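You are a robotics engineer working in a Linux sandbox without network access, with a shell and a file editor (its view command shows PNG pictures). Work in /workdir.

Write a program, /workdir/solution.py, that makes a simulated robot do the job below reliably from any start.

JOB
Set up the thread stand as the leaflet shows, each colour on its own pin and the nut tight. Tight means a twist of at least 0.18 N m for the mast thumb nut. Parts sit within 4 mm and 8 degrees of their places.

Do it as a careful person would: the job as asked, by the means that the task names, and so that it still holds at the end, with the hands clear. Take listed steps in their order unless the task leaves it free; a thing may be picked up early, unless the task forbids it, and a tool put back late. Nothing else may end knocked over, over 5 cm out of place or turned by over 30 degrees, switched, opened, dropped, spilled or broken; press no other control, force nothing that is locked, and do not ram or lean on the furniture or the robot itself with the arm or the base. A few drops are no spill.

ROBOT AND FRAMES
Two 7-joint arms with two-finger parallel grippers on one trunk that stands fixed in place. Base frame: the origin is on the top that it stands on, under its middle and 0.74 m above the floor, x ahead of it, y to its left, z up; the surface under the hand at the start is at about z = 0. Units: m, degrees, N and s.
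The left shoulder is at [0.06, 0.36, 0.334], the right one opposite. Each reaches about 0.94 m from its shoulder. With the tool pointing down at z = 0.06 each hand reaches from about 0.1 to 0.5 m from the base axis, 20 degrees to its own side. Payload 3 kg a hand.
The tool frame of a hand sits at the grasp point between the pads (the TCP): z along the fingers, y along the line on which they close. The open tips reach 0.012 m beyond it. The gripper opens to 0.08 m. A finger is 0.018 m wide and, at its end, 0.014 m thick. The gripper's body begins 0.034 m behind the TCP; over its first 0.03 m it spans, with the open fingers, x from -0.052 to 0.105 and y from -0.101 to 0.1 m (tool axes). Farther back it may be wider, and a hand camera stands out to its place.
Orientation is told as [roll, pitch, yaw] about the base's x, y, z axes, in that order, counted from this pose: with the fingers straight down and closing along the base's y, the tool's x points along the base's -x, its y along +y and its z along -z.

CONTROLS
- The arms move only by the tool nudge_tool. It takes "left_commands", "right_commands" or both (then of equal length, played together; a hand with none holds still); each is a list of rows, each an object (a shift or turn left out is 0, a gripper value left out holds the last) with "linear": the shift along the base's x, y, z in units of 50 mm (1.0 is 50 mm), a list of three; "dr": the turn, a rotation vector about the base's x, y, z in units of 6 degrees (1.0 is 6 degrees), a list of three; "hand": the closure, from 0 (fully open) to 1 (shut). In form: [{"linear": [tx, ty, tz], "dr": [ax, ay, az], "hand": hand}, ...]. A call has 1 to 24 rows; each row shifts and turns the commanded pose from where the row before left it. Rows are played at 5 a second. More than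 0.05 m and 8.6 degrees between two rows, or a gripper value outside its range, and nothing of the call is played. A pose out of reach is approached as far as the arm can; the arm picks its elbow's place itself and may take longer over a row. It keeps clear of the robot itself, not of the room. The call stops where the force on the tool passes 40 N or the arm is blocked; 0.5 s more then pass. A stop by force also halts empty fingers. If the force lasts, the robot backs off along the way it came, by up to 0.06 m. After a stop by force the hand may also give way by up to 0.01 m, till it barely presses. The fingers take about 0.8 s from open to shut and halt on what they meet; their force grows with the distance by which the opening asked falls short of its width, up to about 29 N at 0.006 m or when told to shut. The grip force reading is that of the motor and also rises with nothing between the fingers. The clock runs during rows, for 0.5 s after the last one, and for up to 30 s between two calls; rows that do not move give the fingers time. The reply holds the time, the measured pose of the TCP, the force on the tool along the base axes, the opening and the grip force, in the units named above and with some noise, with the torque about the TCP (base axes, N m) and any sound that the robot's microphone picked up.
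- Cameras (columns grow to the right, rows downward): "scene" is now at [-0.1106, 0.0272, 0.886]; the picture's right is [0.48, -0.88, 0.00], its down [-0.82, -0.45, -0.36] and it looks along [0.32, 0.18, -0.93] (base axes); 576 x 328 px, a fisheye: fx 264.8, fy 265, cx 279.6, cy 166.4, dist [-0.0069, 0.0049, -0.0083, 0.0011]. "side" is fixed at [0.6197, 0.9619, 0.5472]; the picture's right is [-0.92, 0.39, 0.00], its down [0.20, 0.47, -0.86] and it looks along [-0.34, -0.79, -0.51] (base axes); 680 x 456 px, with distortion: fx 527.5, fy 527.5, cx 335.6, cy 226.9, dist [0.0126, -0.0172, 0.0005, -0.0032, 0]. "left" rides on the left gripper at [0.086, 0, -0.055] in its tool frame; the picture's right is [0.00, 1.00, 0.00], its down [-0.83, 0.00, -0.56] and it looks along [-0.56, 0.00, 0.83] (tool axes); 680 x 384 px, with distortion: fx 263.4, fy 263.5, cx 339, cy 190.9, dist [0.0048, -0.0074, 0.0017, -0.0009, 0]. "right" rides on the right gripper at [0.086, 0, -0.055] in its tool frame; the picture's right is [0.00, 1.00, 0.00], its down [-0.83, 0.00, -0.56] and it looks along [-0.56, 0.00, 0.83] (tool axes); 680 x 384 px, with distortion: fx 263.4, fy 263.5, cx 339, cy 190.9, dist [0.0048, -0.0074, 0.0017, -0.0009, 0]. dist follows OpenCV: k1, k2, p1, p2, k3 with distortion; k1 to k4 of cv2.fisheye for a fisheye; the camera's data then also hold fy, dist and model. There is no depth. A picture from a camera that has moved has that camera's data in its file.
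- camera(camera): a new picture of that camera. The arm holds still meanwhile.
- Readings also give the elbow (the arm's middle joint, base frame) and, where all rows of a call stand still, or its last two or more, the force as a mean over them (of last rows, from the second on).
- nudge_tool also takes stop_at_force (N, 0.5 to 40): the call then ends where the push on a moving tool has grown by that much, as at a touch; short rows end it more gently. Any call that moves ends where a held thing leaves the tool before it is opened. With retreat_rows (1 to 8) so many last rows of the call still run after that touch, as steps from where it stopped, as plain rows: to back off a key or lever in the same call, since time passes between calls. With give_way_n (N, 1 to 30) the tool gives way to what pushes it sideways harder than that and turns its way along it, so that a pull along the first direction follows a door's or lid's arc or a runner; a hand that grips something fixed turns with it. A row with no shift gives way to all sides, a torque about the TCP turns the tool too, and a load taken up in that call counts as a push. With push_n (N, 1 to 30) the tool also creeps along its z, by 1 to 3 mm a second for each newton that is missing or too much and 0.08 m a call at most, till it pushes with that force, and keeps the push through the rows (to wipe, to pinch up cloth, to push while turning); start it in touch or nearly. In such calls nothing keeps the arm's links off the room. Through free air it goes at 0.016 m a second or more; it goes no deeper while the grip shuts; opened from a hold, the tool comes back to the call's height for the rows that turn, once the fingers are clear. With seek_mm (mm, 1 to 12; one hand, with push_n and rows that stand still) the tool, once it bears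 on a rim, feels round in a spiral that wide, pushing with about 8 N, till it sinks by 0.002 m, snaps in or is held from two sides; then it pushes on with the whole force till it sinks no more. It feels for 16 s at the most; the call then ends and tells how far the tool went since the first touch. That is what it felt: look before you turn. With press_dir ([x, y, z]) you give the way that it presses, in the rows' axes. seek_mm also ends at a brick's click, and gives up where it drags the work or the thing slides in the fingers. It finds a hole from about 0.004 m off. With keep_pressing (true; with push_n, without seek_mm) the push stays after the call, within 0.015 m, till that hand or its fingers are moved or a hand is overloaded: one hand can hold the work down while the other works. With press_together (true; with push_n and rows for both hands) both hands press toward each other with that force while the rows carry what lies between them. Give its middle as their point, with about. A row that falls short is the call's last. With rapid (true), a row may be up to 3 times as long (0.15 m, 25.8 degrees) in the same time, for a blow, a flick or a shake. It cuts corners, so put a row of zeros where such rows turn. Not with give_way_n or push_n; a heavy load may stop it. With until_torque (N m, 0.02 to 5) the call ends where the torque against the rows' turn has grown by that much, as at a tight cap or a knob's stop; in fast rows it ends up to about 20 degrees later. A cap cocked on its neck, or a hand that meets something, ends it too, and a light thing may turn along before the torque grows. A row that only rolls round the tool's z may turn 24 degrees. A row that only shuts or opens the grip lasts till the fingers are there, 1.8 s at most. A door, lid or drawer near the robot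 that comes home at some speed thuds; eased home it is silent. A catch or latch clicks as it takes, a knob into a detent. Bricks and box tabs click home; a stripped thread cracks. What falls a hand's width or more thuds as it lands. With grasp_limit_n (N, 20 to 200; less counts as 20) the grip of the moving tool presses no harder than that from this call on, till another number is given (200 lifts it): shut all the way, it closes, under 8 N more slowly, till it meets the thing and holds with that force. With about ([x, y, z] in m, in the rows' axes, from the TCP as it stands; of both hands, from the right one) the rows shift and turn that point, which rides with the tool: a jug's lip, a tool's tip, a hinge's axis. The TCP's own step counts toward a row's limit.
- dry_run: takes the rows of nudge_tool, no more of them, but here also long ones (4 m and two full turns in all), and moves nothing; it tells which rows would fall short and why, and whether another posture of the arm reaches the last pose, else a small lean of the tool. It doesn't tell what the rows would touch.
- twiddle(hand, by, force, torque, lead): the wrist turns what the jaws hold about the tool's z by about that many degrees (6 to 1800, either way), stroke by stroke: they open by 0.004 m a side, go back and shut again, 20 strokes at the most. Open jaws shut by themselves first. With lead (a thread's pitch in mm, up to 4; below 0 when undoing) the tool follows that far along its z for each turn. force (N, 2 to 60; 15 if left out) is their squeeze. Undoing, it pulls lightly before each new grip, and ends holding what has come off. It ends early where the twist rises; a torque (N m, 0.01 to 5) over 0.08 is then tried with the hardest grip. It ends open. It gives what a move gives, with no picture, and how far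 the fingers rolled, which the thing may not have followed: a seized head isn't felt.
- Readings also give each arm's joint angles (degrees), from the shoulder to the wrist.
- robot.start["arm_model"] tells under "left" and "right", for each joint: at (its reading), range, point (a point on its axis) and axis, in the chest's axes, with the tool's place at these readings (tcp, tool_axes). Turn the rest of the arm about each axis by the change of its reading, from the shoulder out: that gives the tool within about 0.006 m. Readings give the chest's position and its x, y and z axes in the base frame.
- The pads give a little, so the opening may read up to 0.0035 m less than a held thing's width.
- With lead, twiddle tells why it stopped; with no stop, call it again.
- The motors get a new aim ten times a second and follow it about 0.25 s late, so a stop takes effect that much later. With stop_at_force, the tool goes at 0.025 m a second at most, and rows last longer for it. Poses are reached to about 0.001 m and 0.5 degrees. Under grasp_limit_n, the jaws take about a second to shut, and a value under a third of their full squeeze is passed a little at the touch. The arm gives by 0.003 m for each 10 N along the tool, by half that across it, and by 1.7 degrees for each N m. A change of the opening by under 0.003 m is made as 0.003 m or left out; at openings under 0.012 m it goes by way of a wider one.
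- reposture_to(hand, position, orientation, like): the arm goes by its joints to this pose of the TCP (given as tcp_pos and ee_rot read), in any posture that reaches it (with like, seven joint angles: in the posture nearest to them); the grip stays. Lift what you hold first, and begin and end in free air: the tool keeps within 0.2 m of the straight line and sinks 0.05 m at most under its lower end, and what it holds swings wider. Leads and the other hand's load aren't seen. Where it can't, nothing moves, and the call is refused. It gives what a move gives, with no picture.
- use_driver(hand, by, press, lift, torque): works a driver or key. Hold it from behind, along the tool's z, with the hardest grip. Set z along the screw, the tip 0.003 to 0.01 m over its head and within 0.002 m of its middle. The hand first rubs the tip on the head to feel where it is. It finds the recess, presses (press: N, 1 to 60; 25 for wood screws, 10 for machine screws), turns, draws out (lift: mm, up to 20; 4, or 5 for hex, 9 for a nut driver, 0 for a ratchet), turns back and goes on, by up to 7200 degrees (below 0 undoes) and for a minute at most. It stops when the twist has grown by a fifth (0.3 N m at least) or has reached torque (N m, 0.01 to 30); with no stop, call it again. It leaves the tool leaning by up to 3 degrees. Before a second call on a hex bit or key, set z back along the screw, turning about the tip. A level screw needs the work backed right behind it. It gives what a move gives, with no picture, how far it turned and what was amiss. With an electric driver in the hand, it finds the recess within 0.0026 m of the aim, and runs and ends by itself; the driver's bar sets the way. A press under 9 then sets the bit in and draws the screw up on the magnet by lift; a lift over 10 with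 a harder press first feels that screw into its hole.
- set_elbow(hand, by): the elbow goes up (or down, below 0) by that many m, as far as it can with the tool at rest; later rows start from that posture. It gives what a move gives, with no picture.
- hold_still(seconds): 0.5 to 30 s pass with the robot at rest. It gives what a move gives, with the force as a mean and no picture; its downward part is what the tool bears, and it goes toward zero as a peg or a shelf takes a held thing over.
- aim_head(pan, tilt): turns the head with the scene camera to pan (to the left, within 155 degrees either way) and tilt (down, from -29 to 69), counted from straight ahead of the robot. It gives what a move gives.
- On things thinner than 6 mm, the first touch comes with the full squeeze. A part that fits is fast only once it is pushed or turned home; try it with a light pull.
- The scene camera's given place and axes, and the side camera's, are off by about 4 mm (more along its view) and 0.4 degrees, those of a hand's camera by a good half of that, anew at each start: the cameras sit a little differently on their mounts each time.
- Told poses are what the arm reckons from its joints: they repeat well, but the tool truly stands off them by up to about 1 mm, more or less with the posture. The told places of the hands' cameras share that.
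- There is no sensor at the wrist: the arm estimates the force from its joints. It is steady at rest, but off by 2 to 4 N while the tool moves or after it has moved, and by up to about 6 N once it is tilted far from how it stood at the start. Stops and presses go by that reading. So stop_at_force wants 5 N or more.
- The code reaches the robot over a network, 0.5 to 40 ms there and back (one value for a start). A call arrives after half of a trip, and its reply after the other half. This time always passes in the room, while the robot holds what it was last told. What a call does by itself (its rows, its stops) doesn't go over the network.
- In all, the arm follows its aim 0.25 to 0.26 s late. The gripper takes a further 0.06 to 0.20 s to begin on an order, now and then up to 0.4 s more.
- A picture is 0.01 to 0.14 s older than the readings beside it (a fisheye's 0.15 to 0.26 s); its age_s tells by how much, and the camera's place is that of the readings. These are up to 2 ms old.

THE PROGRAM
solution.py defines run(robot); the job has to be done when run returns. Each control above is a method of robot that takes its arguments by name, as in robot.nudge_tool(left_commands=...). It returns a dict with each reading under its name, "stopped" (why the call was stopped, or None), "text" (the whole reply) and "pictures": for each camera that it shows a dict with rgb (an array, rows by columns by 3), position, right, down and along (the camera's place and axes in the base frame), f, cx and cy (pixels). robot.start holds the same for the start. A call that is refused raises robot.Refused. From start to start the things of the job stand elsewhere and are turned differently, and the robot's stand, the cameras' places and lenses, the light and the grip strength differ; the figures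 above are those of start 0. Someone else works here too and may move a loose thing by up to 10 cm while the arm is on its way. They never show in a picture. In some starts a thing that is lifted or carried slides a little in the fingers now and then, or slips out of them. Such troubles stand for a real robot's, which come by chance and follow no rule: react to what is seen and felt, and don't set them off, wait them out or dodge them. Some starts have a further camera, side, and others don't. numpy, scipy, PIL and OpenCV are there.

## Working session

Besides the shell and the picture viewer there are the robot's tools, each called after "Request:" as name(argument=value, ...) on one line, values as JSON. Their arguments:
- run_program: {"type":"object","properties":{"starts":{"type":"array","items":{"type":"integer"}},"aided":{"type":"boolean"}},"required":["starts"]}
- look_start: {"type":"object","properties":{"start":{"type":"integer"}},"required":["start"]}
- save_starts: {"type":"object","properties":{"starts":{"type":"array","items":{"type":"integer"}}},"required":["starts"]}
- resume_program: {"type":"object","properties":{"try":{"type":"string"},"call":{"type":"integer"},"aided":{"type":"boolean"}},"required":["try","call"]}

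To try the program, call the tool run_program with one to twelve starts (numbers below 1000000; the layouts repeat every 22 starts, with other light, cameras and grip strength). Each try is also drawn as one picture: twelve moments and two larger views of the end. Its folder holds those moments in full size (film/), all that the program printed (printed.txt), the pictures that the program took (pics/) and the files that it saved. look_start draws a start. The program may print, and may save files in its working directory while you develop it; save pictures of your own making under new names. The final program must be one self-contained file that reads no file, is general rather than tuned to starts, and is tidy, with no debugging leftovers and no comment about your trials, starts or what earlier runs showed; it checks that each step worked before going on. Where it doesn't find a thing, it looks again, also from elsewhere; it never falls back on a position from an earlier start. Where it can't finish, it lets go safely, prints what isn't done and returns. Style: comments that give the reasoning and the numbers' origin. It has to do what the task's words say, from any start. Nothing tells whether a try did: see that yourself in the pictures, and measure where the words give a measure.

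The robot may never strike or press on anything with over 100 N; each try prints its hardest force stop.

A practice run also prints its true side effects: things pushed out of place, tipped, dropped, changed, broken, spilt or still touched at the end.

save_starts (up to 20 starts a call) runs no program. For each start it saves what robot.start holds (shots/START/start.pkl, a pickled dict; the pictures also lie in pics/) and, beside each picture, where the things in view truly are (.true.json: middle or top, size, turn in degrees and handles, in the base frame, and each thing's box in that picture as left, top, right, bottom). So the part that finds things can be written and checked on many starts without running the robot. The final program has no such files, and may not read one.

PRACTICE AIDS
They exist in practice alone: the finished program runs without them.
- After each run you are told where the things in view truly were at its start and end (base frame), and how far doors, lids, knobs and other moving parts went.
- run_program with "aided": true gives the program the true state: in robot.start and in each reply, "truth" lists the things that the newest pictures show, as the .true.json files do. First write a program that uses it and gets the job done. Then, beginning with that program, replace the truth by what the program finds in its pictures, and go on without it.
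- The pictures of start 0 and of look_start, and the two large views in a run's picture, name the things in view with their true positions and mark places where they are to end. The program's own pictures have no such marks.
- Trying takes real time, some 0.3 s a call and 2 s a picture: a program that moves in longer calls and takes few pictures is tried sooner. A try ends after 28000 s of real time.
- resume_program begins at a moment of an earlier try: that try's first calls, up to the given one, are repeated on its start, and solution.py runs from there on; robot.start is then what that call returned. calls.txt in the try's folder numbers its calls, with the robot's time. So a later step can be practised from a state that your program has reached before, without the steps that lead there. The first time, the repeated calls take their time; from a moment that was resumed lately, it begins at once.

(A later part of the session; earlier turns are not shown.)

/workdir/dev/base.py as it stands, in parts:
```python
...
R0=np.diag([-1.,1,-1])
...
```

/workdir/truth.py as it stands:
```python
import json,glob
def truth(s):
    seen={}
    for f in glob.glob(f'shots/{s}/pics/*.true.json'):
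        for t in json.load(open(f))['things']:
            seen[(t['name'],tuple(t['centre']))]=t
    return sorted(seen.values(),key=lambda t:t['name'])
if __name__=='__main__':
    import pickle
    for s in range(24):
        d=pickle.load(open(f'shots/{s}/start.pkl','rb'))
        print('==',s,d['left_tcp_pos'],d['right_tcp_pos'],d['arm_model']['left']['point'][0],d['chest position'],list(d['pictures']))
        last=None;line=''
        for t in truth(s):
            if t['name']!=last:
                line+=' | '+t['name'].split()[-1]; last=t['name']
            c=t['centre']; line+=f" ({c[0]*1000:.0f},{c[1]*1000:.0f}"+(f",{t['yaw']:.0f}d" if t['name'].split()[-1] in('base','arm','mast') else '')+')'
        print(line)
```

Request:
run_program(starts=[0])

```text
start 0: the program ran to its end; ended at 77 s after 74 calls; force stops 0; side effects: none; picture: runs/005_start0/film.png
truly, at the start (base frame, m): thread stand base middle [0.348, 0.154, 0.045], turned -89.0 degrees; cone pad middle [0.229, -0.007, 0.013], turned 28.0 degrees; cone holder middle [0.42, -0.01, 0.033], turned -90.0 degrees; overlock cone middle [0.345, 0.332, 0.067], turned -94.0 degrees; cone pad middle [0.253, -0.1, 0.013], turned -90.0 degrees; cone holder middle [0.415, -0.09, 0.033], turned -90.0 degrees; overlock cone middle [0.296, 0.424, 0.067], turned 9.0 degrees; cone pad middle [0.138, -0.19, 0.005], turned -128.0 degrees; cone holder middle [0.466, -0.197, 0.033], turned -143.0 degrees; overlock cone middle [0.252, 0.338, 0.067], turned -94.0 degrees; cone pad middle [0.34, -0.012, 0.013], turned -90.0 degrees; cone holder middle [0.485, -0.06, 0.033], turned -90.0 degrees; overlock cone middle [0.403, 0.424, 0.067], turned -72.0 degrees; square mast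 middle [0.483, -0.145, 0.118], turned -90.0 degrees; thread guide arm middle [0.321, 0.522, 0.018], turned -4.0 degrees; thread guide arm middle [0.324, 0.572, 0.018], turned -4.0 degrees
truly, at the end (base frame, m): thread stand base middle [0.348, 0.154, 0.045], turned -89.0 degrees; cone pad middle [0.229, -0.007, 0.013], turned 28.0 degrees; cone holder middle [0.42, -0.01, 0.033], turned -90.0 degrees; overlock cone middle [0.345, 0.332, 0.067], turned -94.0 degrees; cone pad middle [0.253, -0.1, 0.013], turned -90.0 degrees; cone holder middle [0.415, -0.09, 0.033], turned -90.0 degrees; overlock cone middle [0.296, 0.424, 0.067], turned 9.0 degrees; cone pad middle [0.138, -0.19, 0.005], turned -128.0 degrees; cone holder middle [0.466, -0.197, 0.033], turned -143.0 degrees; overlock cone middle [0.252, 0.338, 0.067], turned -94.0 degrees; cone pad middle [0.34, -0.012, 0.013], turned -90.0 degrees; cone holder middle [0.485, -0.06, 0.033], turned -90.0 degrees; overlock cone middle [0.403, 0.424, 0.067], turned -72.0 degrees; square mast middle [0.483, -0.145, 0.118], turned -90.0 degrees; thread guide arm middle [0.321, 0.522, 0.018], turned -4.0 degrees; thread guide arm middle [0.324, 0.572, 0.018], turned -4.0 degrees
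ap 0.08 0.1 None
{'dr': [-0.1, 0, 0]} 39.5 [0.3478, 0.0988, 0.1308] [0.7, -0.2, 0.0] F [-3.4, 0.0, 0.1] T [-0.02, -0.55, 0.09] gap 0.08 0.0 None
{'dr': [-0.1, 0, 0]} 40.2 [0.3477, 0.099, 0.1307] [0.0, 0.0, 0.0] F [-3.0, 0.2, 0.2] T [-0.13, -0.4, -0.03] gap 0.08 0.1 None
{} 41.0 [0.3477, 0.0991, 0.1308] [0.0, 0.0, 0.0] F [-3.0, 0.3, 0.3] T [-0.13, -0.42, -0.03] gap 0.08 0.1 None
sp0 44.1 [0.3306, -0.0897, 0.0401] [0.0, 0.0, 0.0] F [-1.2, -0.4, -0.2] T [0.0, -0.12, 0.19] gap 0.08 0.0 None
sp1 45.7 [0.3102, -0.0997, 0.0603] [0.3, 20.0, 0.2] F [-1.4, 0.0, -0.2] T [-0.03, -0.21, 0.08] gap 0.08 0.0 None
sp2 47.2 [0.2996, -0.1, 0.0801] [-0.2, 0.0, -0.2] F [-1.7, -0.5, 0.1] T [-0.01, -0.16, -0.02] gap 0.08 0.1 None
ho0 48.9 [0.4101, -0.0499, 0.0792] [-0.2, 0.0, -0.2] F [-1.3, -0.9, -0.7] T [-0.18, -0.33, 0.0] gap 0.08 0.1 None
sp3 50.5 [0.33, -0.1001, 0.1202] [0.2, 0.3, 0.3] F [-2.5, -1.6, -1.1] T [-0.02, -0.44, 0.12] gap 0.08 0.2 None
nu0 52.0 [0.2999, -0.1904, 0.06] [0.1, -0.3, -0.1] F [-3.4, 0.4, -1.2] T [-0.15, -0.36, 0.06] gap 0.08 0.1 None
nu1 53.9 [0.2995, -0.1891, 0.1205] [-0.2, -0.1, 0.0] F [-1.8, 0.7, 0.0] T [-0.17, -0.32, 0.01] gap 0.08 0.2 None
ma0 57.1 [0.4192, -0.1451, 0.2202] [-0.1, -39.8, -0.2] F [0.0, -0.9, -2.2] T [-0.02, -0.37, 0.05] gap 0.08 0.0 None
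ma1 58.7 [0.4005, -0.1455, 0.2596] [0.2, -19.9, 0.1] F [-0.2, 0.2, -1.1] T [-0.25, -0.2, 0.01] gap 0.08 0.2 None
ma2 60.2 [0.4837, -0.145, 0.2553] [0.1, -0.2, 0.3] F [-2.9, 0.2, 0.9] T [-0.21, -0.36, 0.03] gap 0.08 0.0 None
ma3 62.4 [0.4829, -0.1449, 0.2547] [-0.1, 0.0, 44.8] F [-1.3, -1.2, 0.1] T [-0.04, -0.21, 0.12] gap 0.08 0.0 None
ma4 64.5 [0.4825, -0.1443, 0.2551] [-0.1, 0.0, 90.1] F [-0.1, -0.7, -1.4] T [0.06, -0.22, 0.07] gap 0.08 0.1 None
g0 71.5 [0.3495, 0.1608, 0.3599] [0.1, -50.2, -90.1] F [2.9, -0.6, -1.9] T [-0.27, 0.2, -0.21] gap 0.08 0.1 None
{'stopped': None, 'text': 'right hand would fall short: row 1 (row 1: joint 2, 4 at its end (1 is at the shoulder); short by 0.363 m and 55.0 degrees; no clear posture reaches the last pose from here; it does with the tool turned by [11.0, 11.0, 0.0] degrees about the base axes)', 'right hand would fall short': 'row 1 (row 1: joint 2, 4 at its end (1 is at the shoulder); short by 0.363 m and 55.0 degrees; no clear posture reaches the last pose from here; it does with the tool turned by [11.0, 11.0, 0.0] degrees about the base axes)', 'pictures': {}}
{'stopped': None, 'text': 'every row is in reach', 'every row is in reach': '', 'pictures': {}}
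```

```bash
cd /workdir; cat runs/005*/printed.txt | cut -c1-900
```

```text
rb0 6.0 [0.309, 0.1543, 0.1778] [0.1, 4.4, 0.0] F [-2.6, 0.5, -1.9] T [-0.18, -0.41, 0.07] gap 0.08 0.1 None
rb1 7.7 [0.3888, 0.1538, 0.1765] [0.0, 34.3, 0.0] F [-1.2, -0.6, -1.0] T [-0.15, -0.2, 0.14] gap 0.08 0.0 None
rb2 11.1 [0.348, 0.1152, 0.1762] [0.0, 4.2, 90.2] F [-1.0, -1.3, -0.6] T [0.08, -0.15, 0.07] gap 0.08 0.0 None
rb3 13.2 [0.3206, 0.1276, 0.177] [-0.1, 4.2, 45.1] F [-1.8, 0.0, -2.4] T [-0.23, -0.35, 0.12] gap 0.08 0.0 None
rb4 16.5 [0.3207, 0.1817, 0.1772] [-0.1, 4.1, -45.0] F [-3.5, -0.7, 0.8] T [0.01, -0.61, 0.04] gap 0.08 0.1 None
rb5 22.6 [0.376, 0.1258, 0.1769] [0.3, 4.0, 134.9] F [-1.7, 1.1, -0.3] T [-0.3, -0.18, 0.12] gap 0.08 0.0 None
rb6 24.7 [0.3475, 0.1592, 0.1345] [-0.2, 14.2, 90.0] F [-0.4, 0.4, -0.6] T [-0.16, -0.17, 0.0] gap 0.08 0.2 None
rb7 28.0 [0.3524, 0.1542, 0.1346] [0.0, 14.3, -0.1] F [-1.3, -1.0, 0.8] T [-0.08, -0.17, 0.03] gap 0.08 0.1 None
rb8 29.4 [0.3483, 0.154, 0.1118] [-0.1, 0.0, 0.0] F [-2.1, -0.3, 0.8] T [-0.03, -0.26, 0.03] gap 0.08 0.2 None
rb9 30.7 [0.4029, 0.099, 0.1119] [-0.1, 0.1, 0.0] F [-2.6, -0.7, -0.6] T [-0.06, -0.38, 0.07] gap 0.08 0.1 None
{} 32.4 [0.3473, 0.0993, 0.1298] [0.0, 0.0, 0.0] F [-3.8, 0.1, -0.8] T [-0.05, -0.45, 0.04] gap 0.08 0.0 None
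{'linear': [0.01, 0, 0]} 33.1 [0.3485, 0.0997, 0.13] [0.0, 0.0, 0.0] F [-3.7, -0.6, -0.5] T [-0.02, -0.51, 0.14] gap 0.08 0.1 None
{'linear': [0.01, 0, 0]} 33.8 [0.3484, 0.0997, 0.1299] [0.0, 0.0, 0.0] F [-3.8, -0.4, -0.5] T [-0.05, -0.52, 0.14] gap 0.08 0.2 None
{'linear': [0.01, 0, 0]} 34.5 [0.3486, 0.0988, 0.1297] [0.1, 0.0, 0.0] F [-3.7, 0.2, -0.6] T [-0.2, -0.43, 0.02] gap 0.08 0.0 None
{'linear': [-0.01, 0, 0]} 35.2 [0.3486, 0.0989, 0.1297] [0.0, 0.0, 0.0] F [-3.9, 0.2, -0.7] T [-0.2, -0.44, 0.02] gap 0.08 0.0 None
{'linear': [-0.01, 0, 0]} 35.9 [0.3484, 0.0998, 0.1298] [0.0, 0.0, 0.0] F [-4.3, 0.3, -0.6] T [-0.21, -0.63, 0.05] gap 0.08 0.1 None
{'linear': [-0.01, 0, 0]} 36.6 [0.3473, 0.0992, 0.1296] [0.0, 0.0, 0.0] F [-4.3, -0.2, -0.6] T [-0.11, -0.66, 0.0] gap 0.08 0.1 None
{} 37.4 [0.3474, 0.0992, 0.1298] [0.0, 0.0, 0.0] F [-4.4, 0.1, -0.6] T [-0.13, -0.65, 0.01] gap 0.08 0.0 None
{'dr': [0.1, 0, 0]} 38.1 [0.3475, 0.0991, 0.1309] [0.7, -0.2, 0.0] F [-3.7, -0.1, 0.0] T [-0.12, -0.54, 0.12] gap 0.08 0.0 None
{'dr': [0.1, 0, 0]} 38.8 [0.3475, 0.0991, 0.1308] [1.2, 0.0, 0.1] F [-3.0, 0.0, -0.2] T [-0.1, -0.41, 0.1] gap 0.08 0.1 None
{'dr': [-0.1, 0, 0]} 39.5 [0.3478, 0.0988, 0.1308] [0.7, -0.2, 0.0] F [-3.4, 0.0, 0.1] T [-0.02, -0.55, 0.09] gap 0.08 0.0 None
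{'dr': [-0.1, 0, 0]} 40.2 [0.3477, 0.099, 0.1307] [0.0, 0.0, 0.0] F [-3.0, 0.2, 0.2] T [-0.13, -0.4, -0.03] gap 0.08 0.1 None
{} 41.0 [0.3477, 0.0991, 0.1308] [0.0, 0.0, 0.0] F [-3.0, 0.3, 0.3] T [-0.13, -0.42, -0.03] gap 0.08 0.1 None
sp0 44.1 [0.3306, -0.0897, 0.0401] [0.0, 0.0, 0.0] F [-1.2, -0.4, -0.2] T [0.0, -0.12, 0.19] gap 0.08 0.0 None
sp1 45.7 [0.3102, -0.0997, 0.0603] [0.3, 20.0, 0.2] F [-1.4, 0.0, -0.2] T [-0.03, -0.21, 0.08] gap 0.08 0.0 None
sp2 47.2 [0.2996, -0.1, 0.0801] [-0.2, 0.0, -0.2] F [-1.7, -0.5, 0.1] T [-0.01, -0.16, -0.02] gap 0.08 0.1 None
ho0 48.9 [0.4101, -0.0499, 0.0792] [-0.2, 0.0, -0.2] F [-1.3, -0.9, -0.7] T [-0.18, -0.33, 0.0] gap 0.08 0.1 None
sp3 50.5 [0.33, -0.1001, 0.1202] [0.2, 0.3, 0.3] F [-2.5, -1.6, -1.1] T [-0.02, -0.44, 0.12] gap 0.08 0.2 None
nu0 52.0 [0.2999, -0.1904, 0.06] [0.1, -0.3, -0.1] F [-3.4, 0.4, -1.2] T [-0.15, -0.36, 0.06] gap 0.08 0.1 None
nu1 53.9 [0.2995, -0.1891, 0.1205] [-0.2, -0.1, 0.0] F [-1.8, 0.7, 0.0] T [-0.17, -0.32, 0.01] gap 0.08 0.2 None
ma0 57.1 [0.4192, -0.1451, 0.2202] [-0.1, -39.8, -0.2] F [0.0, -0.9, -2.2] T [-0.02, -0.37, 0.05] gap 0.08 0.0 None
ma1 58.7 [0.4005, -0.1455, 0.2596] [0.2, -19.9, 0.1] F [-0.2, 0.2, -1.1] T [-0.25, -0.2, 0.01] gap 0.08 0.2 None
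ma2 60.2 [0.4837, -0.145, 0.2553] [0.1, -0.2, 0.3] F [-2.9, 0.2, 0.9] T [-0.21, -0.36, 0.03] gap 0.08 0.0 None
ma3 62.4 [0.4829, -0.1449, 0.2547] [-0.1, 0.0, 44.8] F [-1.3, -1.2, 0.1] T [-0.04, -0.21, 0.12] gap 0.08 0.0 None
ma4 64.5 [0.4825, -0.1443, 0.2551] [-0.1, 0.0, 90.1] F [-0.1, -0.7, -1.4] T [0.06, -0.22, 0.07] gap 0.08 0.1 None
g0 71.5 [0.3495, 0.1608, 0.3599] [0.1, -50.2, -90.1] F [2.9, -0.6, -1.9] T [-0.27, 0.2, -0.21] gap 0.08 0.1 None
{'stopped': None, 'text': 'right hand would fall short: row 1 (row 1: joint 2, 4 at its end (1 is at the shoulder); short by 0.363 m and 55.0 degrees; no clear posture reaches the last pose from here; it does with the tool turned by [11.0, 11.0, 0.0] degrees about the base axes)', 'right hand would fall short': 'row 1 (row 1: joint 2, 4 at its end (1 is at the shoulder); short by 0.363 m and 55.0 degrees; no clear posture reaches the last pose from here; it does with the tool turned by [11.0, 11.0, 0.0] degrees about the base axes)', 'pictures': {}}
{'stopped': None, 'text': 'every row is in reach', 'every row is in reach': '', 'pictures': {}}
```

```bash
cd /workdir; cat > dev/mont.py <<'E'
import cv2,pickle,numpy as np,sys
def load(run,n): return pickle.load(open(f'{run}/{n}.pkl','rb'))[0]
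def mont(ims,cols,out,labels=None):
    h=max(i.shape[0] for i in ims); w=max(i.shape[1] for i in ims)
    rows=(len(ims)+cols-1)//cols
    M=np.zeros((rows*h,cols*w,3),np.uint8)
    for k,i in enumerate(ims):
        r,c=divmod(k,cols); M[r*h:r*h+i.shape[0],c*w:c*w+i.shape[1]]=i
        if labels: cv2.putText(M,str(labels[k]),(c*w+3,r*h+14),0,0.5,(0,255,255),1)
    cv2.imwrite(out,M)
if __name__=='__main__':
    run=sys.argv[1]; cols=int(sys.argv[2]); names=sys.argv[3:]
    mont([load(run,n)['rgb'][::-1,::-1,::-1] for n in names],cols,'/workdir/pics/m.png',names)
E
python3 dev/mont.py runs/005_start0 3 rb1 rb6 rb8 sp0 sp1 ho0 nu0 ma0 ma1 ma2 ma3 f0 g0 g1 g2
```

```text
(no output)
```

View /workdir/pics/m.png

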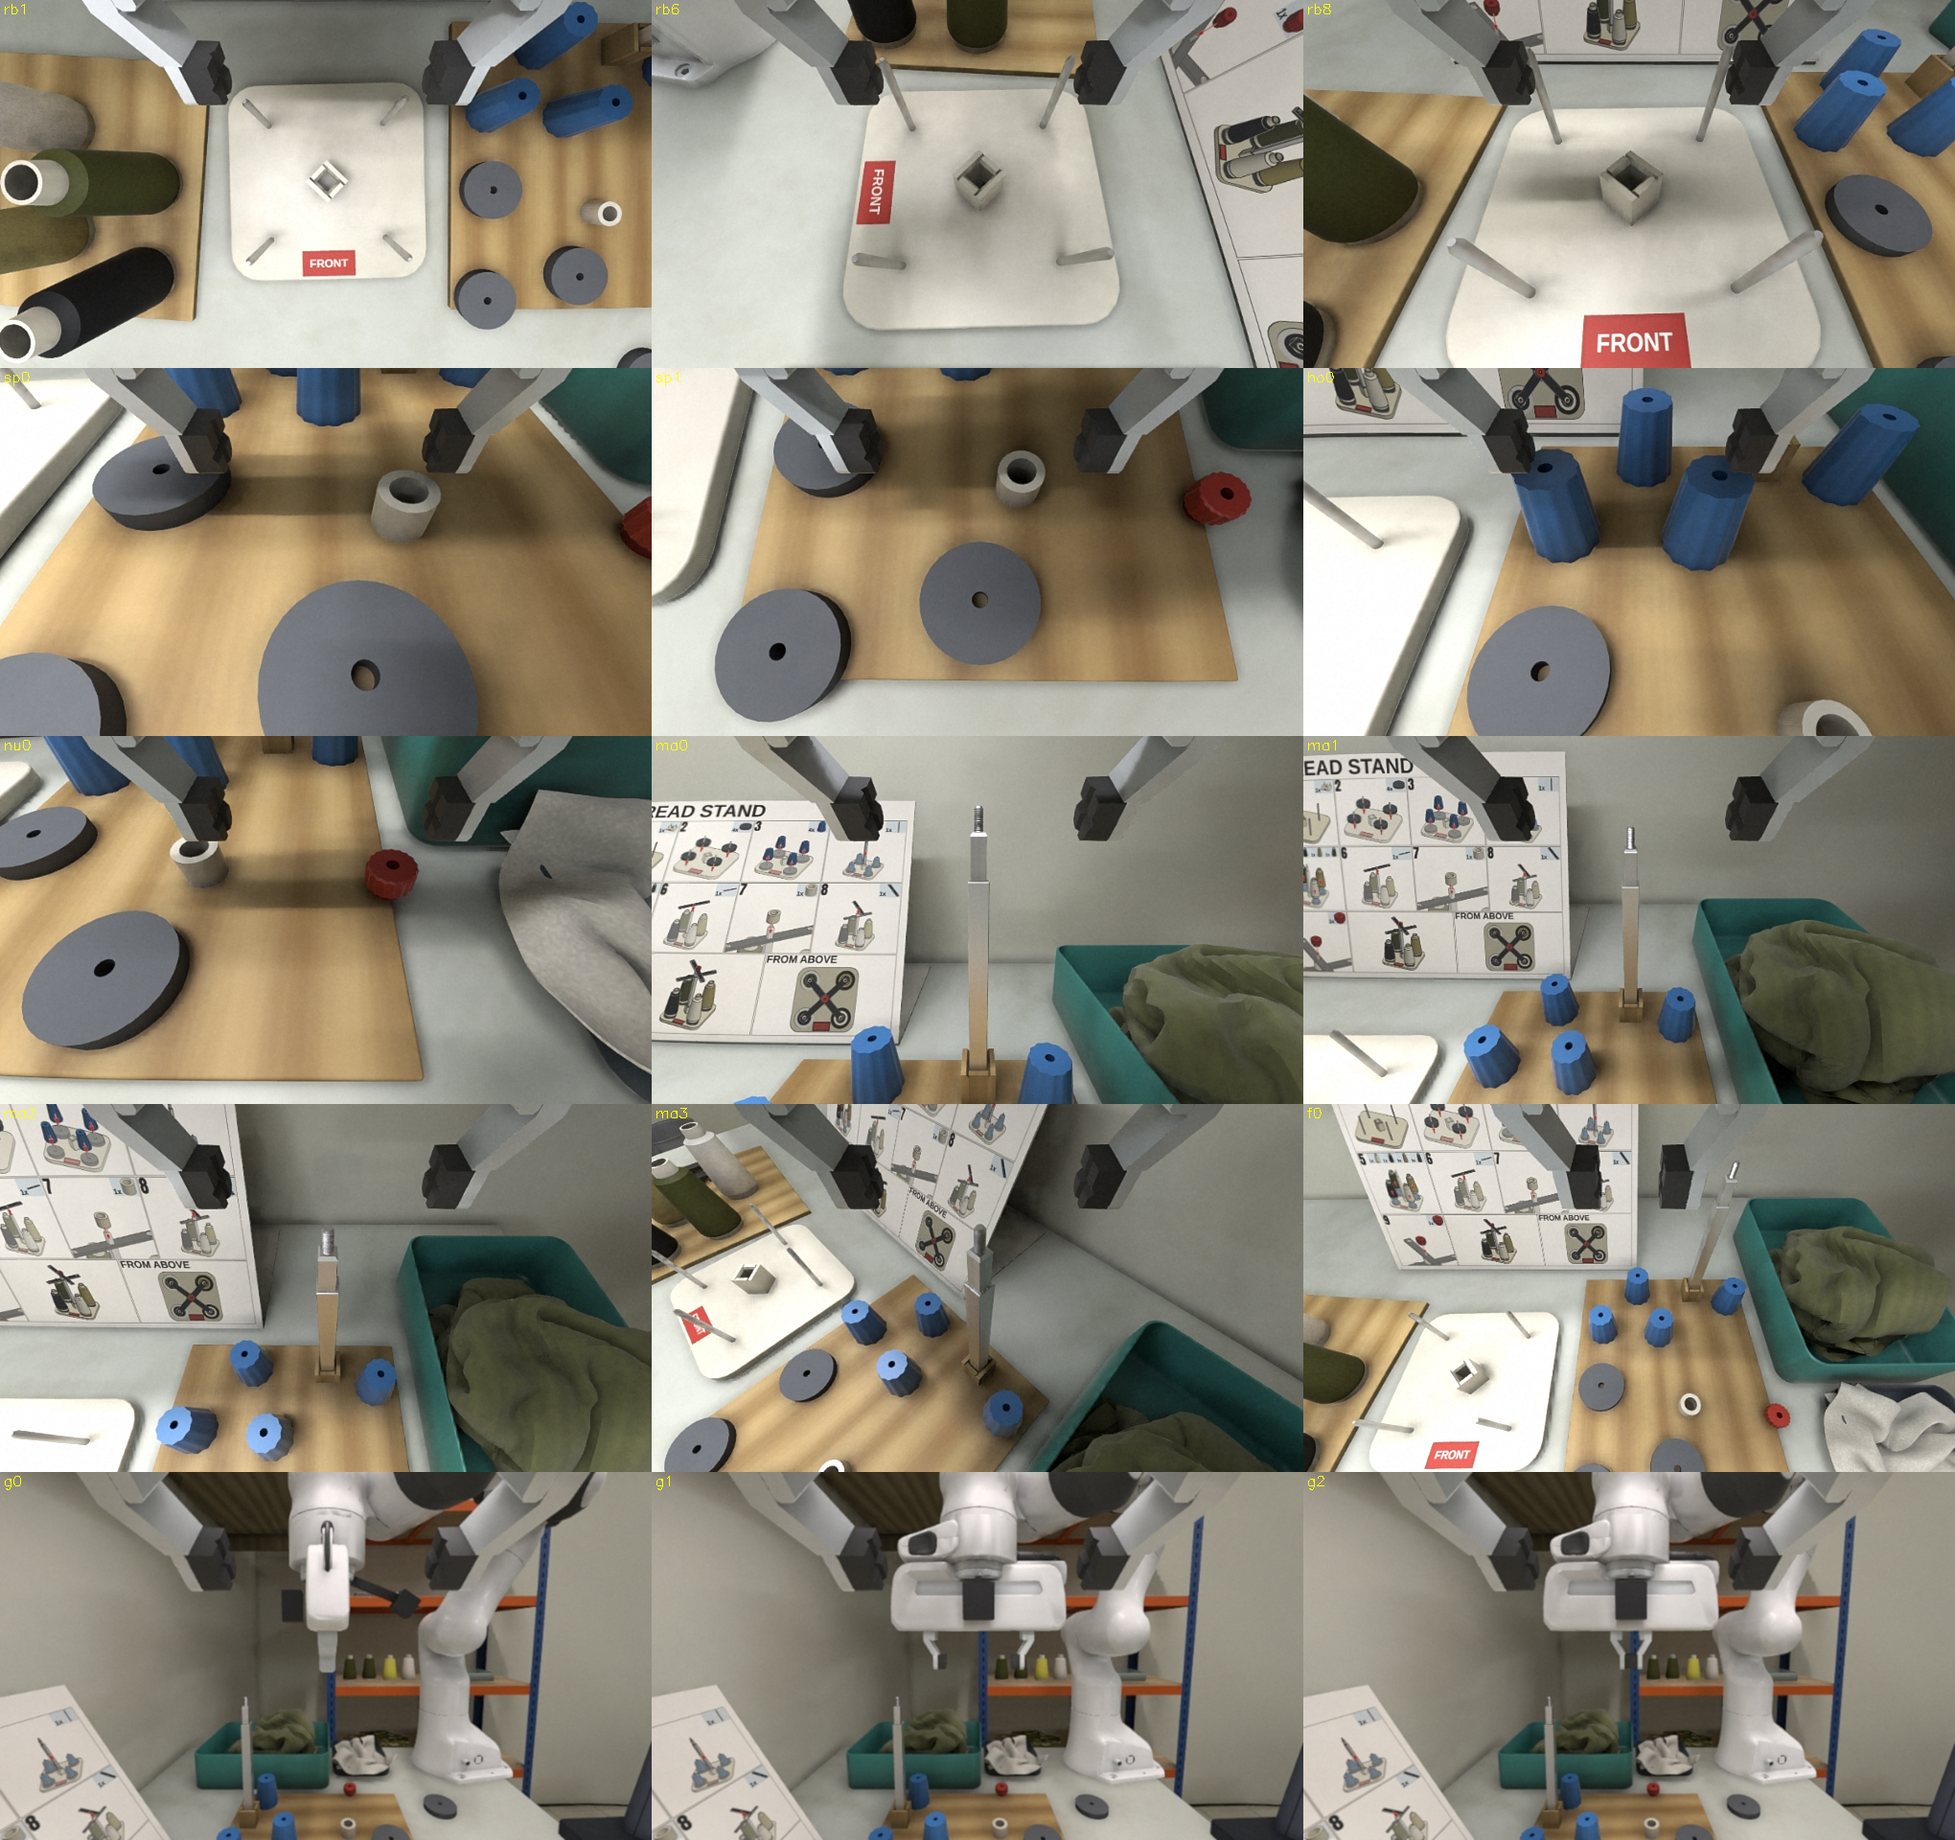

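```bash
cd /workdir
python3 - <<'E'
import sys; sys.path.insert(0,'dev')
from mont import *
r='runs/005_start0'
def crop(n,u,v,w,h,s):
    im=load(r,n)['rgb'][::-1,::-1,::-1]
    return cv2.resize(im[v:v+h,u:u+w],None,fx=s,fy=s,interpolation=cv2.INTER_CUBIC)
mont([crop('rb8',290,140,100,110,4.5),crop('rb1',292,135,100,110,4.5),crop('rb8',140,225,110,110,4.1),crop('ma0',290,60,100,110,4.5),crop('ma3',292,115,100,110,4.5),crop('nu0',360,90,100,110,4.5)],3,'pics/m.png')
E
```

```text
(no output)
```

View /workdir/pics/m.png

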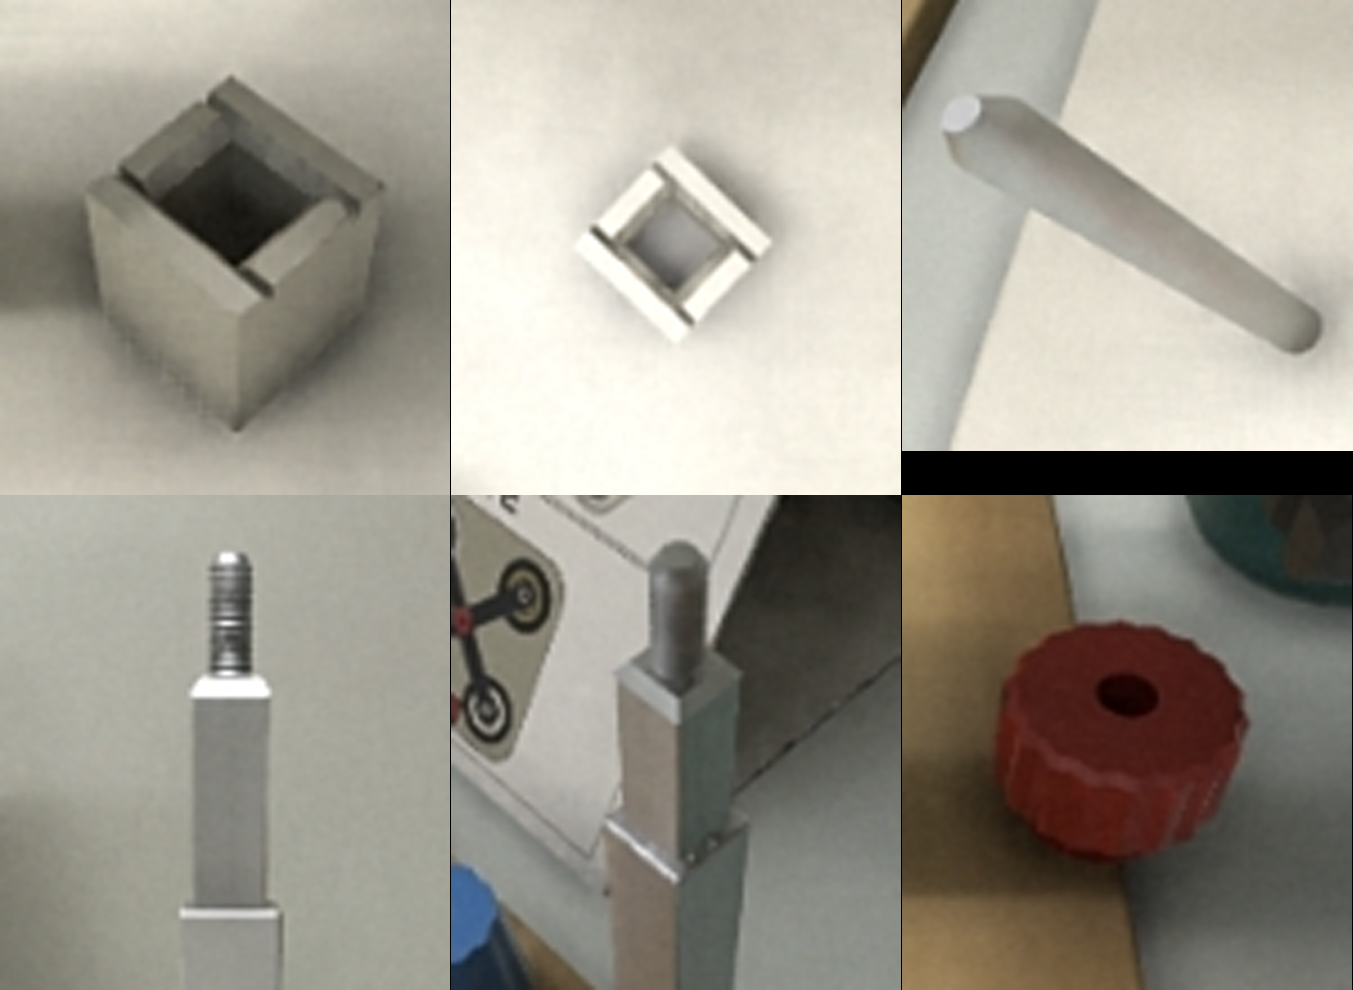

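```bash
cd /workdir; cat > dev/shapefit.py <<'E'
"""offline: measure shape parameters by multi-view edge fit"""
import sys,pickle,numpy as np,cv2
from scipy.spatial.transform import Rotation as Rot
from scipy.optimize import least_squares
from mont import mont,load
class V:
    def __init__(s,p,hand):
        s.p=p; s.hand=hand
        s.R0=Rot.from_matrix(np.c_[p['right'],p['down'],p['along']]).as_matrix(); s.t0=np.array(p['position'])
        s.img=cv2.GaussianBlur(p['rgb'].astype(np.float32),(0,0),0.6); s.set(np.zeros(6))
    def set(s,c): s.R=s.R0@Rot.from_rotvec(c[3:]).as_matrix(); s.t=s.t0+s.R0@c[:3]
    def proj(s,P):
        q=(P-s.t)@s.R; x,y=q[:,0]/q[:,2],q[:,1]/q[:,2]; k1,k2,p1,p2,k3=s.p['dist']; r=x*x+y*y
        g=1+r*(k1+r*(k2+r*k3))
        return np.c_[s.p['f']*(x*g+2*p1*x*y+p2*(r+2*x*x))+s.p['cx'],s.p['fy']*(y*g+p1*(r+2*y*y)+2*p2*x*y)+s.p['cy']]
    def ray(s,u,v):
        p=s.p;K=np.array([[p['f'],0,p['cx']],[0,p['fy'],p['cy']],[0,0,1]])
        x=cv2.undistortPoints(np.array([[[u,v]]],float),K,np.array(p['dist']))[0,0]
        return s.R@np.r_[x,1]
    def at(s,u,v,z):
        d=s.ray(u,v); return s.t+d*(z-s.t[2])/d[2]
def circ(r,z,c=(0,0),n=36):
    a=np.arange(n)*2*np.pi/n
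    return np.c_[c[0]+r*np.cos(a),c[1]+r*np.sin(a),np.full(n,z)],np.c_[-np.sin(a),np.cos(a),0*a]
def seg(a,b,n=8,m=0.12):
    a,b=np.array(a,float),np.array(b,float); t=np.linspace(m,1-m,n)[:,None]
    return a+(b-a)*t,np.tile((b-a)/np.linalg.norm(b-a),(n,1))
def sil(r0,z0,r1,z1,cam,c=(0,0),n=8):
    d=cam[:2]-c; rc=r0+(r1-r0)*(cam[2]-z0)/(z1-z0); a=np.arctan2(d[1],d[0]); b=np.arccos(np.clip(rc/np.hypot(*d),-1,1))
    return [seg([c[0]+r0*np.cos(f),c[1]+r0*np.sin(f),z0],[c[0]+r1*np.cos(f),c[1]+r1*np.sin(f),z1],n) for f in(a-b,a+b)]
def rect(hx,hy,z,c=(0,0),yaw=0,n=8,m=.12):
    R=Rot.from_euler('z',yaw,degrees=True).as_matrix()
    q=[R@[sx*hx,sy*hy,z]+[c[0],c[1],0] for sx,sy in((1,1),(-1,1),(-1,-1),(1,-1))]
    return [seg(q[i],q[(i+1)%4],n,m) for i in range(4)]
def hull(r0,z0,r1,z1,c=(0,0),n=20,yaw=0,e=3e-4):
    a=np.radians(yaw)+np.arange(n)*2*np.pi/n;k=(r1-r0)/(z1-z0); f=np.cos(np.pi/n) if n>4 else 1
    N=np.c_[np.cos(a),np.sin(a),np.full(n,-k*f)]; d=(r0-k*z0)*f+N[:,:2]@c-e
    return np.r_[N,[[0,0,1],[0,0,-1]]],np.r_[d,z1-e,-z0-e]
def hidden(P,cam,hulls):
    h=np.zeros(len(P),bool)
    for N,d in hulls:
        num=d-P@N.T; den=(cam-P)@N.T
        with np.errstate(all='ignore'): t=num/den
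        lo=np.where(den<0,t,0).max(1); hi=np.where(den>0,t,1).min(1)
        h|=lo<hi
    return h
def measure(v,uv,nr,rng):
    s=np.arange(-rng-1,rng+1.01,0.5); tg=np.c_[-nr[:,1],nr[:,0]]
    pr=0
    for o in(-1,0,1):
        q=(uv[:,None]+s[None,:,None]*nr[:,None]+o*tg[:,None]).astype(np.float32)
        pr=pr+cv2.remap(v.img,q[...,0],q[...,1],cv2.INTER_LINEAR)/3
    g=np.linalg.norm(pr[:,2:]-pr[:,:-2],axis=2); s=s[1:-1]
    pk=(g[:,1:-1]>=g[:,2:])&(g[:,1:-1]>g[:,:-2]); w=pk*g[:,1:-1]*np.exp(-0.5*(s[1:-1]/(rng*.7))**2)
    k=w.argmax(1)+1;i=np.arange(len(k)); a,b,c=g[i,k-1],g[i,k],g[i,k+1]
    off=s[k]+0.25*(a-c)/np.minimum(a-2*b+c,-1e-6)
    return off,b*(w.max(1)>0)
def fit(models,views,par,free,rngs=(6,4,3,2,2),cams=None,verbose=True):
    """models: list of (fn(par,camlocal)->(edges,hulls), posefn(par)->(R,t), view idx)"""
    for rng in rngs:
        obs=[]
        def setc(p):
            for v in views: v.set(np.array([p.get(v.hand+str(i),0) for i in range(6)])*1e-3)
        def pts(m,p,v):
            R,t=m[1](p); cl=(v.t-t)@R; E,Hh=m[0](p,cl)
            P=np.vstack([e[0] for e in E]);T=np.vstack([e[1] for e in E])
            return P,T,R,t,cl,Hh
        setc(par)
        for m in models:
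            for vi in m[2]:
                v=views[vi];P,T,R,t,cl,Hh=pts(m,par,v)
                W=P@R.T+t; uv=v.proj(W); d=v.proj(W+1e-4*T@R.T)-uv; d/=np.linalg.norm(d,axis=1)[:,None]+1e-12; nr=np.c_[d[:,1],-d[:,0]]
                ok=~hidden(P,cl,Hh)&(uv>8).all(1)&(uv<[672,376]).all(1)&((W-v.t)@v.R[:,2]>.02)
                ok&=~((uv[:,1]>270)&(np.abs(uv[:,0]-340)>95)&(np.abs(uv[:,0]-340)<165+(uv[:,1]-270)*1.0))
                if not ok.any(): continue
                off,g=measure(v,uv[ok],nr[ok],rng)
                obs.append((m,v,ok,uv[ok]+off[:,None]*nr[ok],nr[ok],np.clip(g/12,0,1)))
        def res(x):
            p=dict(par);p.update(zip(free,x));setc(p);r=[]
            for m,v,ok,q,nr,w in obs:
                P,T,R,t,cl,Hh=pts(m,p,v); r.append(w*((v.proj(P[ok]@R.T+t)-q)*nr).sum(1))
            return np.concatenate(r+[(x-x0)*0.02])
        x0=np.array([par.get(k,0.) for k in free],float)
        s=least_squares(res,x0,loss='cauchy',f_scale=max(.3,rng/6),max_nfev=12)
        par.update(zip(free,s.x)); setc(par)
    if verbose: print({k:round(float(par[k]),2) for k in free},'med',np.median(abs(s.fun)).round(3))
    return obs
def show(obs,par,out,size=330,maxn=12,cols=4):
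    ims=[]
    for m,v,ok,q,nr,w in obs[:maxn]:
        R,t=m[1](par); E,_=m[0](par,(v.t-t)@R); uv=v.proj(np.vstack([e[0] for e in E])[ok]@R.T+t)
        c=(uv.min(0)+uv.max(0))/2; sc=size/((uv.max(0)-uv.min(0)).max()*1.15+10)
        A=np.array([[-sc,0,size/2+sc*c[0]],[0,-sc,size/2+sc*c[1]]])
        im=cv2.warpAffine(v.p['rgb'][...,::-1].copy(),A,(size,size),flags=cv2.INTER_CUBIC)
        for a in uv@A[:,:2].T+A[:,2]: cv2.circle(im,tuple(np.round(a*16).astype(int)),16,(0,255,0),-1,cv2.LINE_AA,4)
        ims.append(im)
    mont(ims,cols,out)
def posefn(n):
    return lambda p:(Rot.from_euler('zxy',[p.get(n+'a',0),p.get(n+'rx',0),p.get(n+'ry',0)],degrees=True).as_matrix(),np.array([p[n+'x'],p[n+'y'],p[n+'z']])*1e-3)
def mm(p): return {k:v*1e-3 for k,v in p.items()}
def base(p,cam):
    p=mm(p);E=rect(p['lhx'],p['lhy'],p['lz'],(p['lx'],0),n=12)+rect(p['so'],p['so'],p['sz'],yaw=45,n=6,m=.25)+rect(p['si'],p['si'],p['siz'],yaw=45,n=6)
    Hh=[hull(p['so'],0,p['so'],p['siz']-.002,n=4,yaw=45)]
    for sx,sy in((1,0),(0,1),(-1,0),(0,-1)):
        r=p['so']*2**.5;E.append(seg([sx*r,sy*r,p['lz']],[sx*r,sy*r,p['sz']],5))
    for sx in(-1,1):
        for sy in(-1,1):
            c=np.array([sx,sy])*p['pin']; E+=sil(p['pr'],p['lz'],p['pr'],p['pz']-.004,cam,c,12)+[circ(p['pr'],p['lz2'],c,12),circ(p['tr'],p['pz'],c,8)]
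            Hh.append(hull(p['pr'],0,p['pr'],p['pz']-.004,c))
    return E,Hh
def pad(p,cam):
    p=mm(p);return [circ(p['padr'],p['padh']),circ(p['padr'],0),circ(p['padi'],p['padh'],n=12)],[hull(p['padr'],0,p['padr'],p['padh'])]
def holder(p,cam):
    p=mm(p);return [circ(p['hr1'],p['hh']),circ(p['hr0'],0),circ(p['hi'],p['hh'],n=12)]+sil(p['hr0'],0,p['hr1'],p['hh'],cam),[hull(p['hr0'],0,p['hr1'],p['hh'])]
def spacer(p,cam):
    p=mm(p);return [circ(p['spr'],p['sph']),circ(p['spr'],0),circ(p['spi'],p['sph'],n=24)]+sil(p['spr'],0,p['spr'],p['sph'],cam,n=4),[hull(p['spr'],0,p['spr'],p['sph'])]
def nut(p,cam):
    p=mm(p);return [circ(p['nr'],p['nh']),circ(p['nr'],p['nc']),circ(p['ni'],p['nh'],n=12),circ(p['ncr'],0)]+sil(p['nr'],p['nc'],p['nr'],p['nh'],cam,n=4),[hull(p['nr'],p['nc'],p['nr'],p['nh']),hull(p['ncr'],0,p['ncr'],p['nc']+.001)]
E
cat > dev/s1.py <<'E'
from shapefit import *
r='../runs/005_start0'
names=[f'rb{i}' for i in range(10)]+['sp0','sp1','sp2','ho0','sp3','nu0','nu1','ma0','ma1','ma2','ma3','ma4','f0']
views=[V(load(r,n),'R') for n in names]; ix=lambda *a:[names.index(n) for n in a]
v=views[1]
for u,vv in [(315,260),(370,260),(370,287),(315,287),(283,132),(399,129),(284,248),(401,245)]: print(v.at(679-u,383-vv,0.012).round(4))
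par=dict(bx=348,by=154,bz=0,ba=1,lhx=12,lhy=25,lz=12,lz2=12,lx=-80,so=12.5,sz=40,si=7.5,siz=37,pin=55,pr=3,pz=90,tr=1.4,
 padr=29,padh=10,padi=3.8,p1x=253,p1y=-100,p1z=8,p2x=340,p2y=-12,p2z=8,hr0=21,hr1=15,hh=50,hi=3.8,h1x=420,h1y=-10,h1z=8,h2x=415,h2y=-90,h2z=8)
M=[(base,posefn('b'),range(10)),(pad,posefn('p1'),ix('rb1','sp1','sp2','sp3','nu0','nu1')),(pad,posefn('p2'),ix('rb0','rb1','rb7','rb8','sp3','ma3','f0')),(holder,posefn('h1'),ix('rb1','ma1','ma2','ma3','f0')),(holder,posefn('h2'),ix('sp3','ma1','ma2','ma3','f0'))]
C=[f'R{i}' for i in range(6)]
fit(M[1:3],views,par,C+'p1x p1y p2x p2y'.split(),rngs=(10,6,3))
fit(M[:1],views,par,'bx by ba lhx lhy lz lx pin'.split(),rngs=(10,6,4))
obs=fit(M,views,par,C+'bx by ba lhx lhy lz lz2 lx so sz si siz pin pr pz tr padr padi padh p1x p1y p2x p2y hr0 hr1 hh hi h1x h1y h2x h2y'.split(),rngs=(5,3,2,2))
pickle.dump(par,open('par.pkl','wb'))
show([obs[i] for i in (1,5,6,8,12,19,24,28)],par,'../pics/m.png',size=440)
E
cd dev; time python3 s1.py
```

```text
[0.2827 0.1782 0.012 ]
[0.2826 0.1243 0.012 ]
[0.2562 0.1243 0.012 ]
[0.2562 0.1782 0.012 ]
[0.4079 0.2094 0.012 ]
[0.4107 0.096  0.012 ]
[0.2944 0.2085 0.012 ]
[0.2973 0.094  0.012 ]
{'R0': -0.04, 'R1': -2.91, 'R2': -0.61, 'R3': -1.07, 'R4': 2.67, 'R5': -1.71, 'p1x': 253.97, 'p1y': -99.9, 'p2x': 341.15, 'p2y': -12.28} med 0.148
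{'bx': 349.34, 'by': 153.62, 'ba': 1.43, 'lhx': 12.91, 'lhy': 26.93, 'lz': 13.98, 'lx': -82.98, 'pin': 58.0} med 0.303
{'R0': -0.21, 'R1': -3.02, 'R2': -0.46, 'R3': -1.04, 'R4': 3.69, 'R5': -1.56, 'bx': 349.23, 'by': 153.59, 'ba': 1.43, 'lhx': 12.92, 'lhy': 26.93, 'lz': 13.82, 'lz2': 14.06, 'lx': -82.92, 'so': 11.67, 'sz': 41.66, 'si': 7.26, 'siz': 42.65, 'pin': 57.96, 'pr': 2.97, 'pz': 89.76, 'tr': 1.31, 'padr': 28.97, 'padi': 3.77, 'padh': 9.82, 'p1x': 253.92, 'p1y': -99.91, 'p2x': 341.09, 'p2y': -12.1, 'hr0': 20.88, 'hr1': 15.0, 'hh': 49.88, 'hi': 3.08, 'h1x': 420.98, 'h1y': -10.24, 'h2x': 416.12, 'h2y': -90.21} med 0.162
real	0m20.880s
user	0m25.391s
sys	0m0.152s
```

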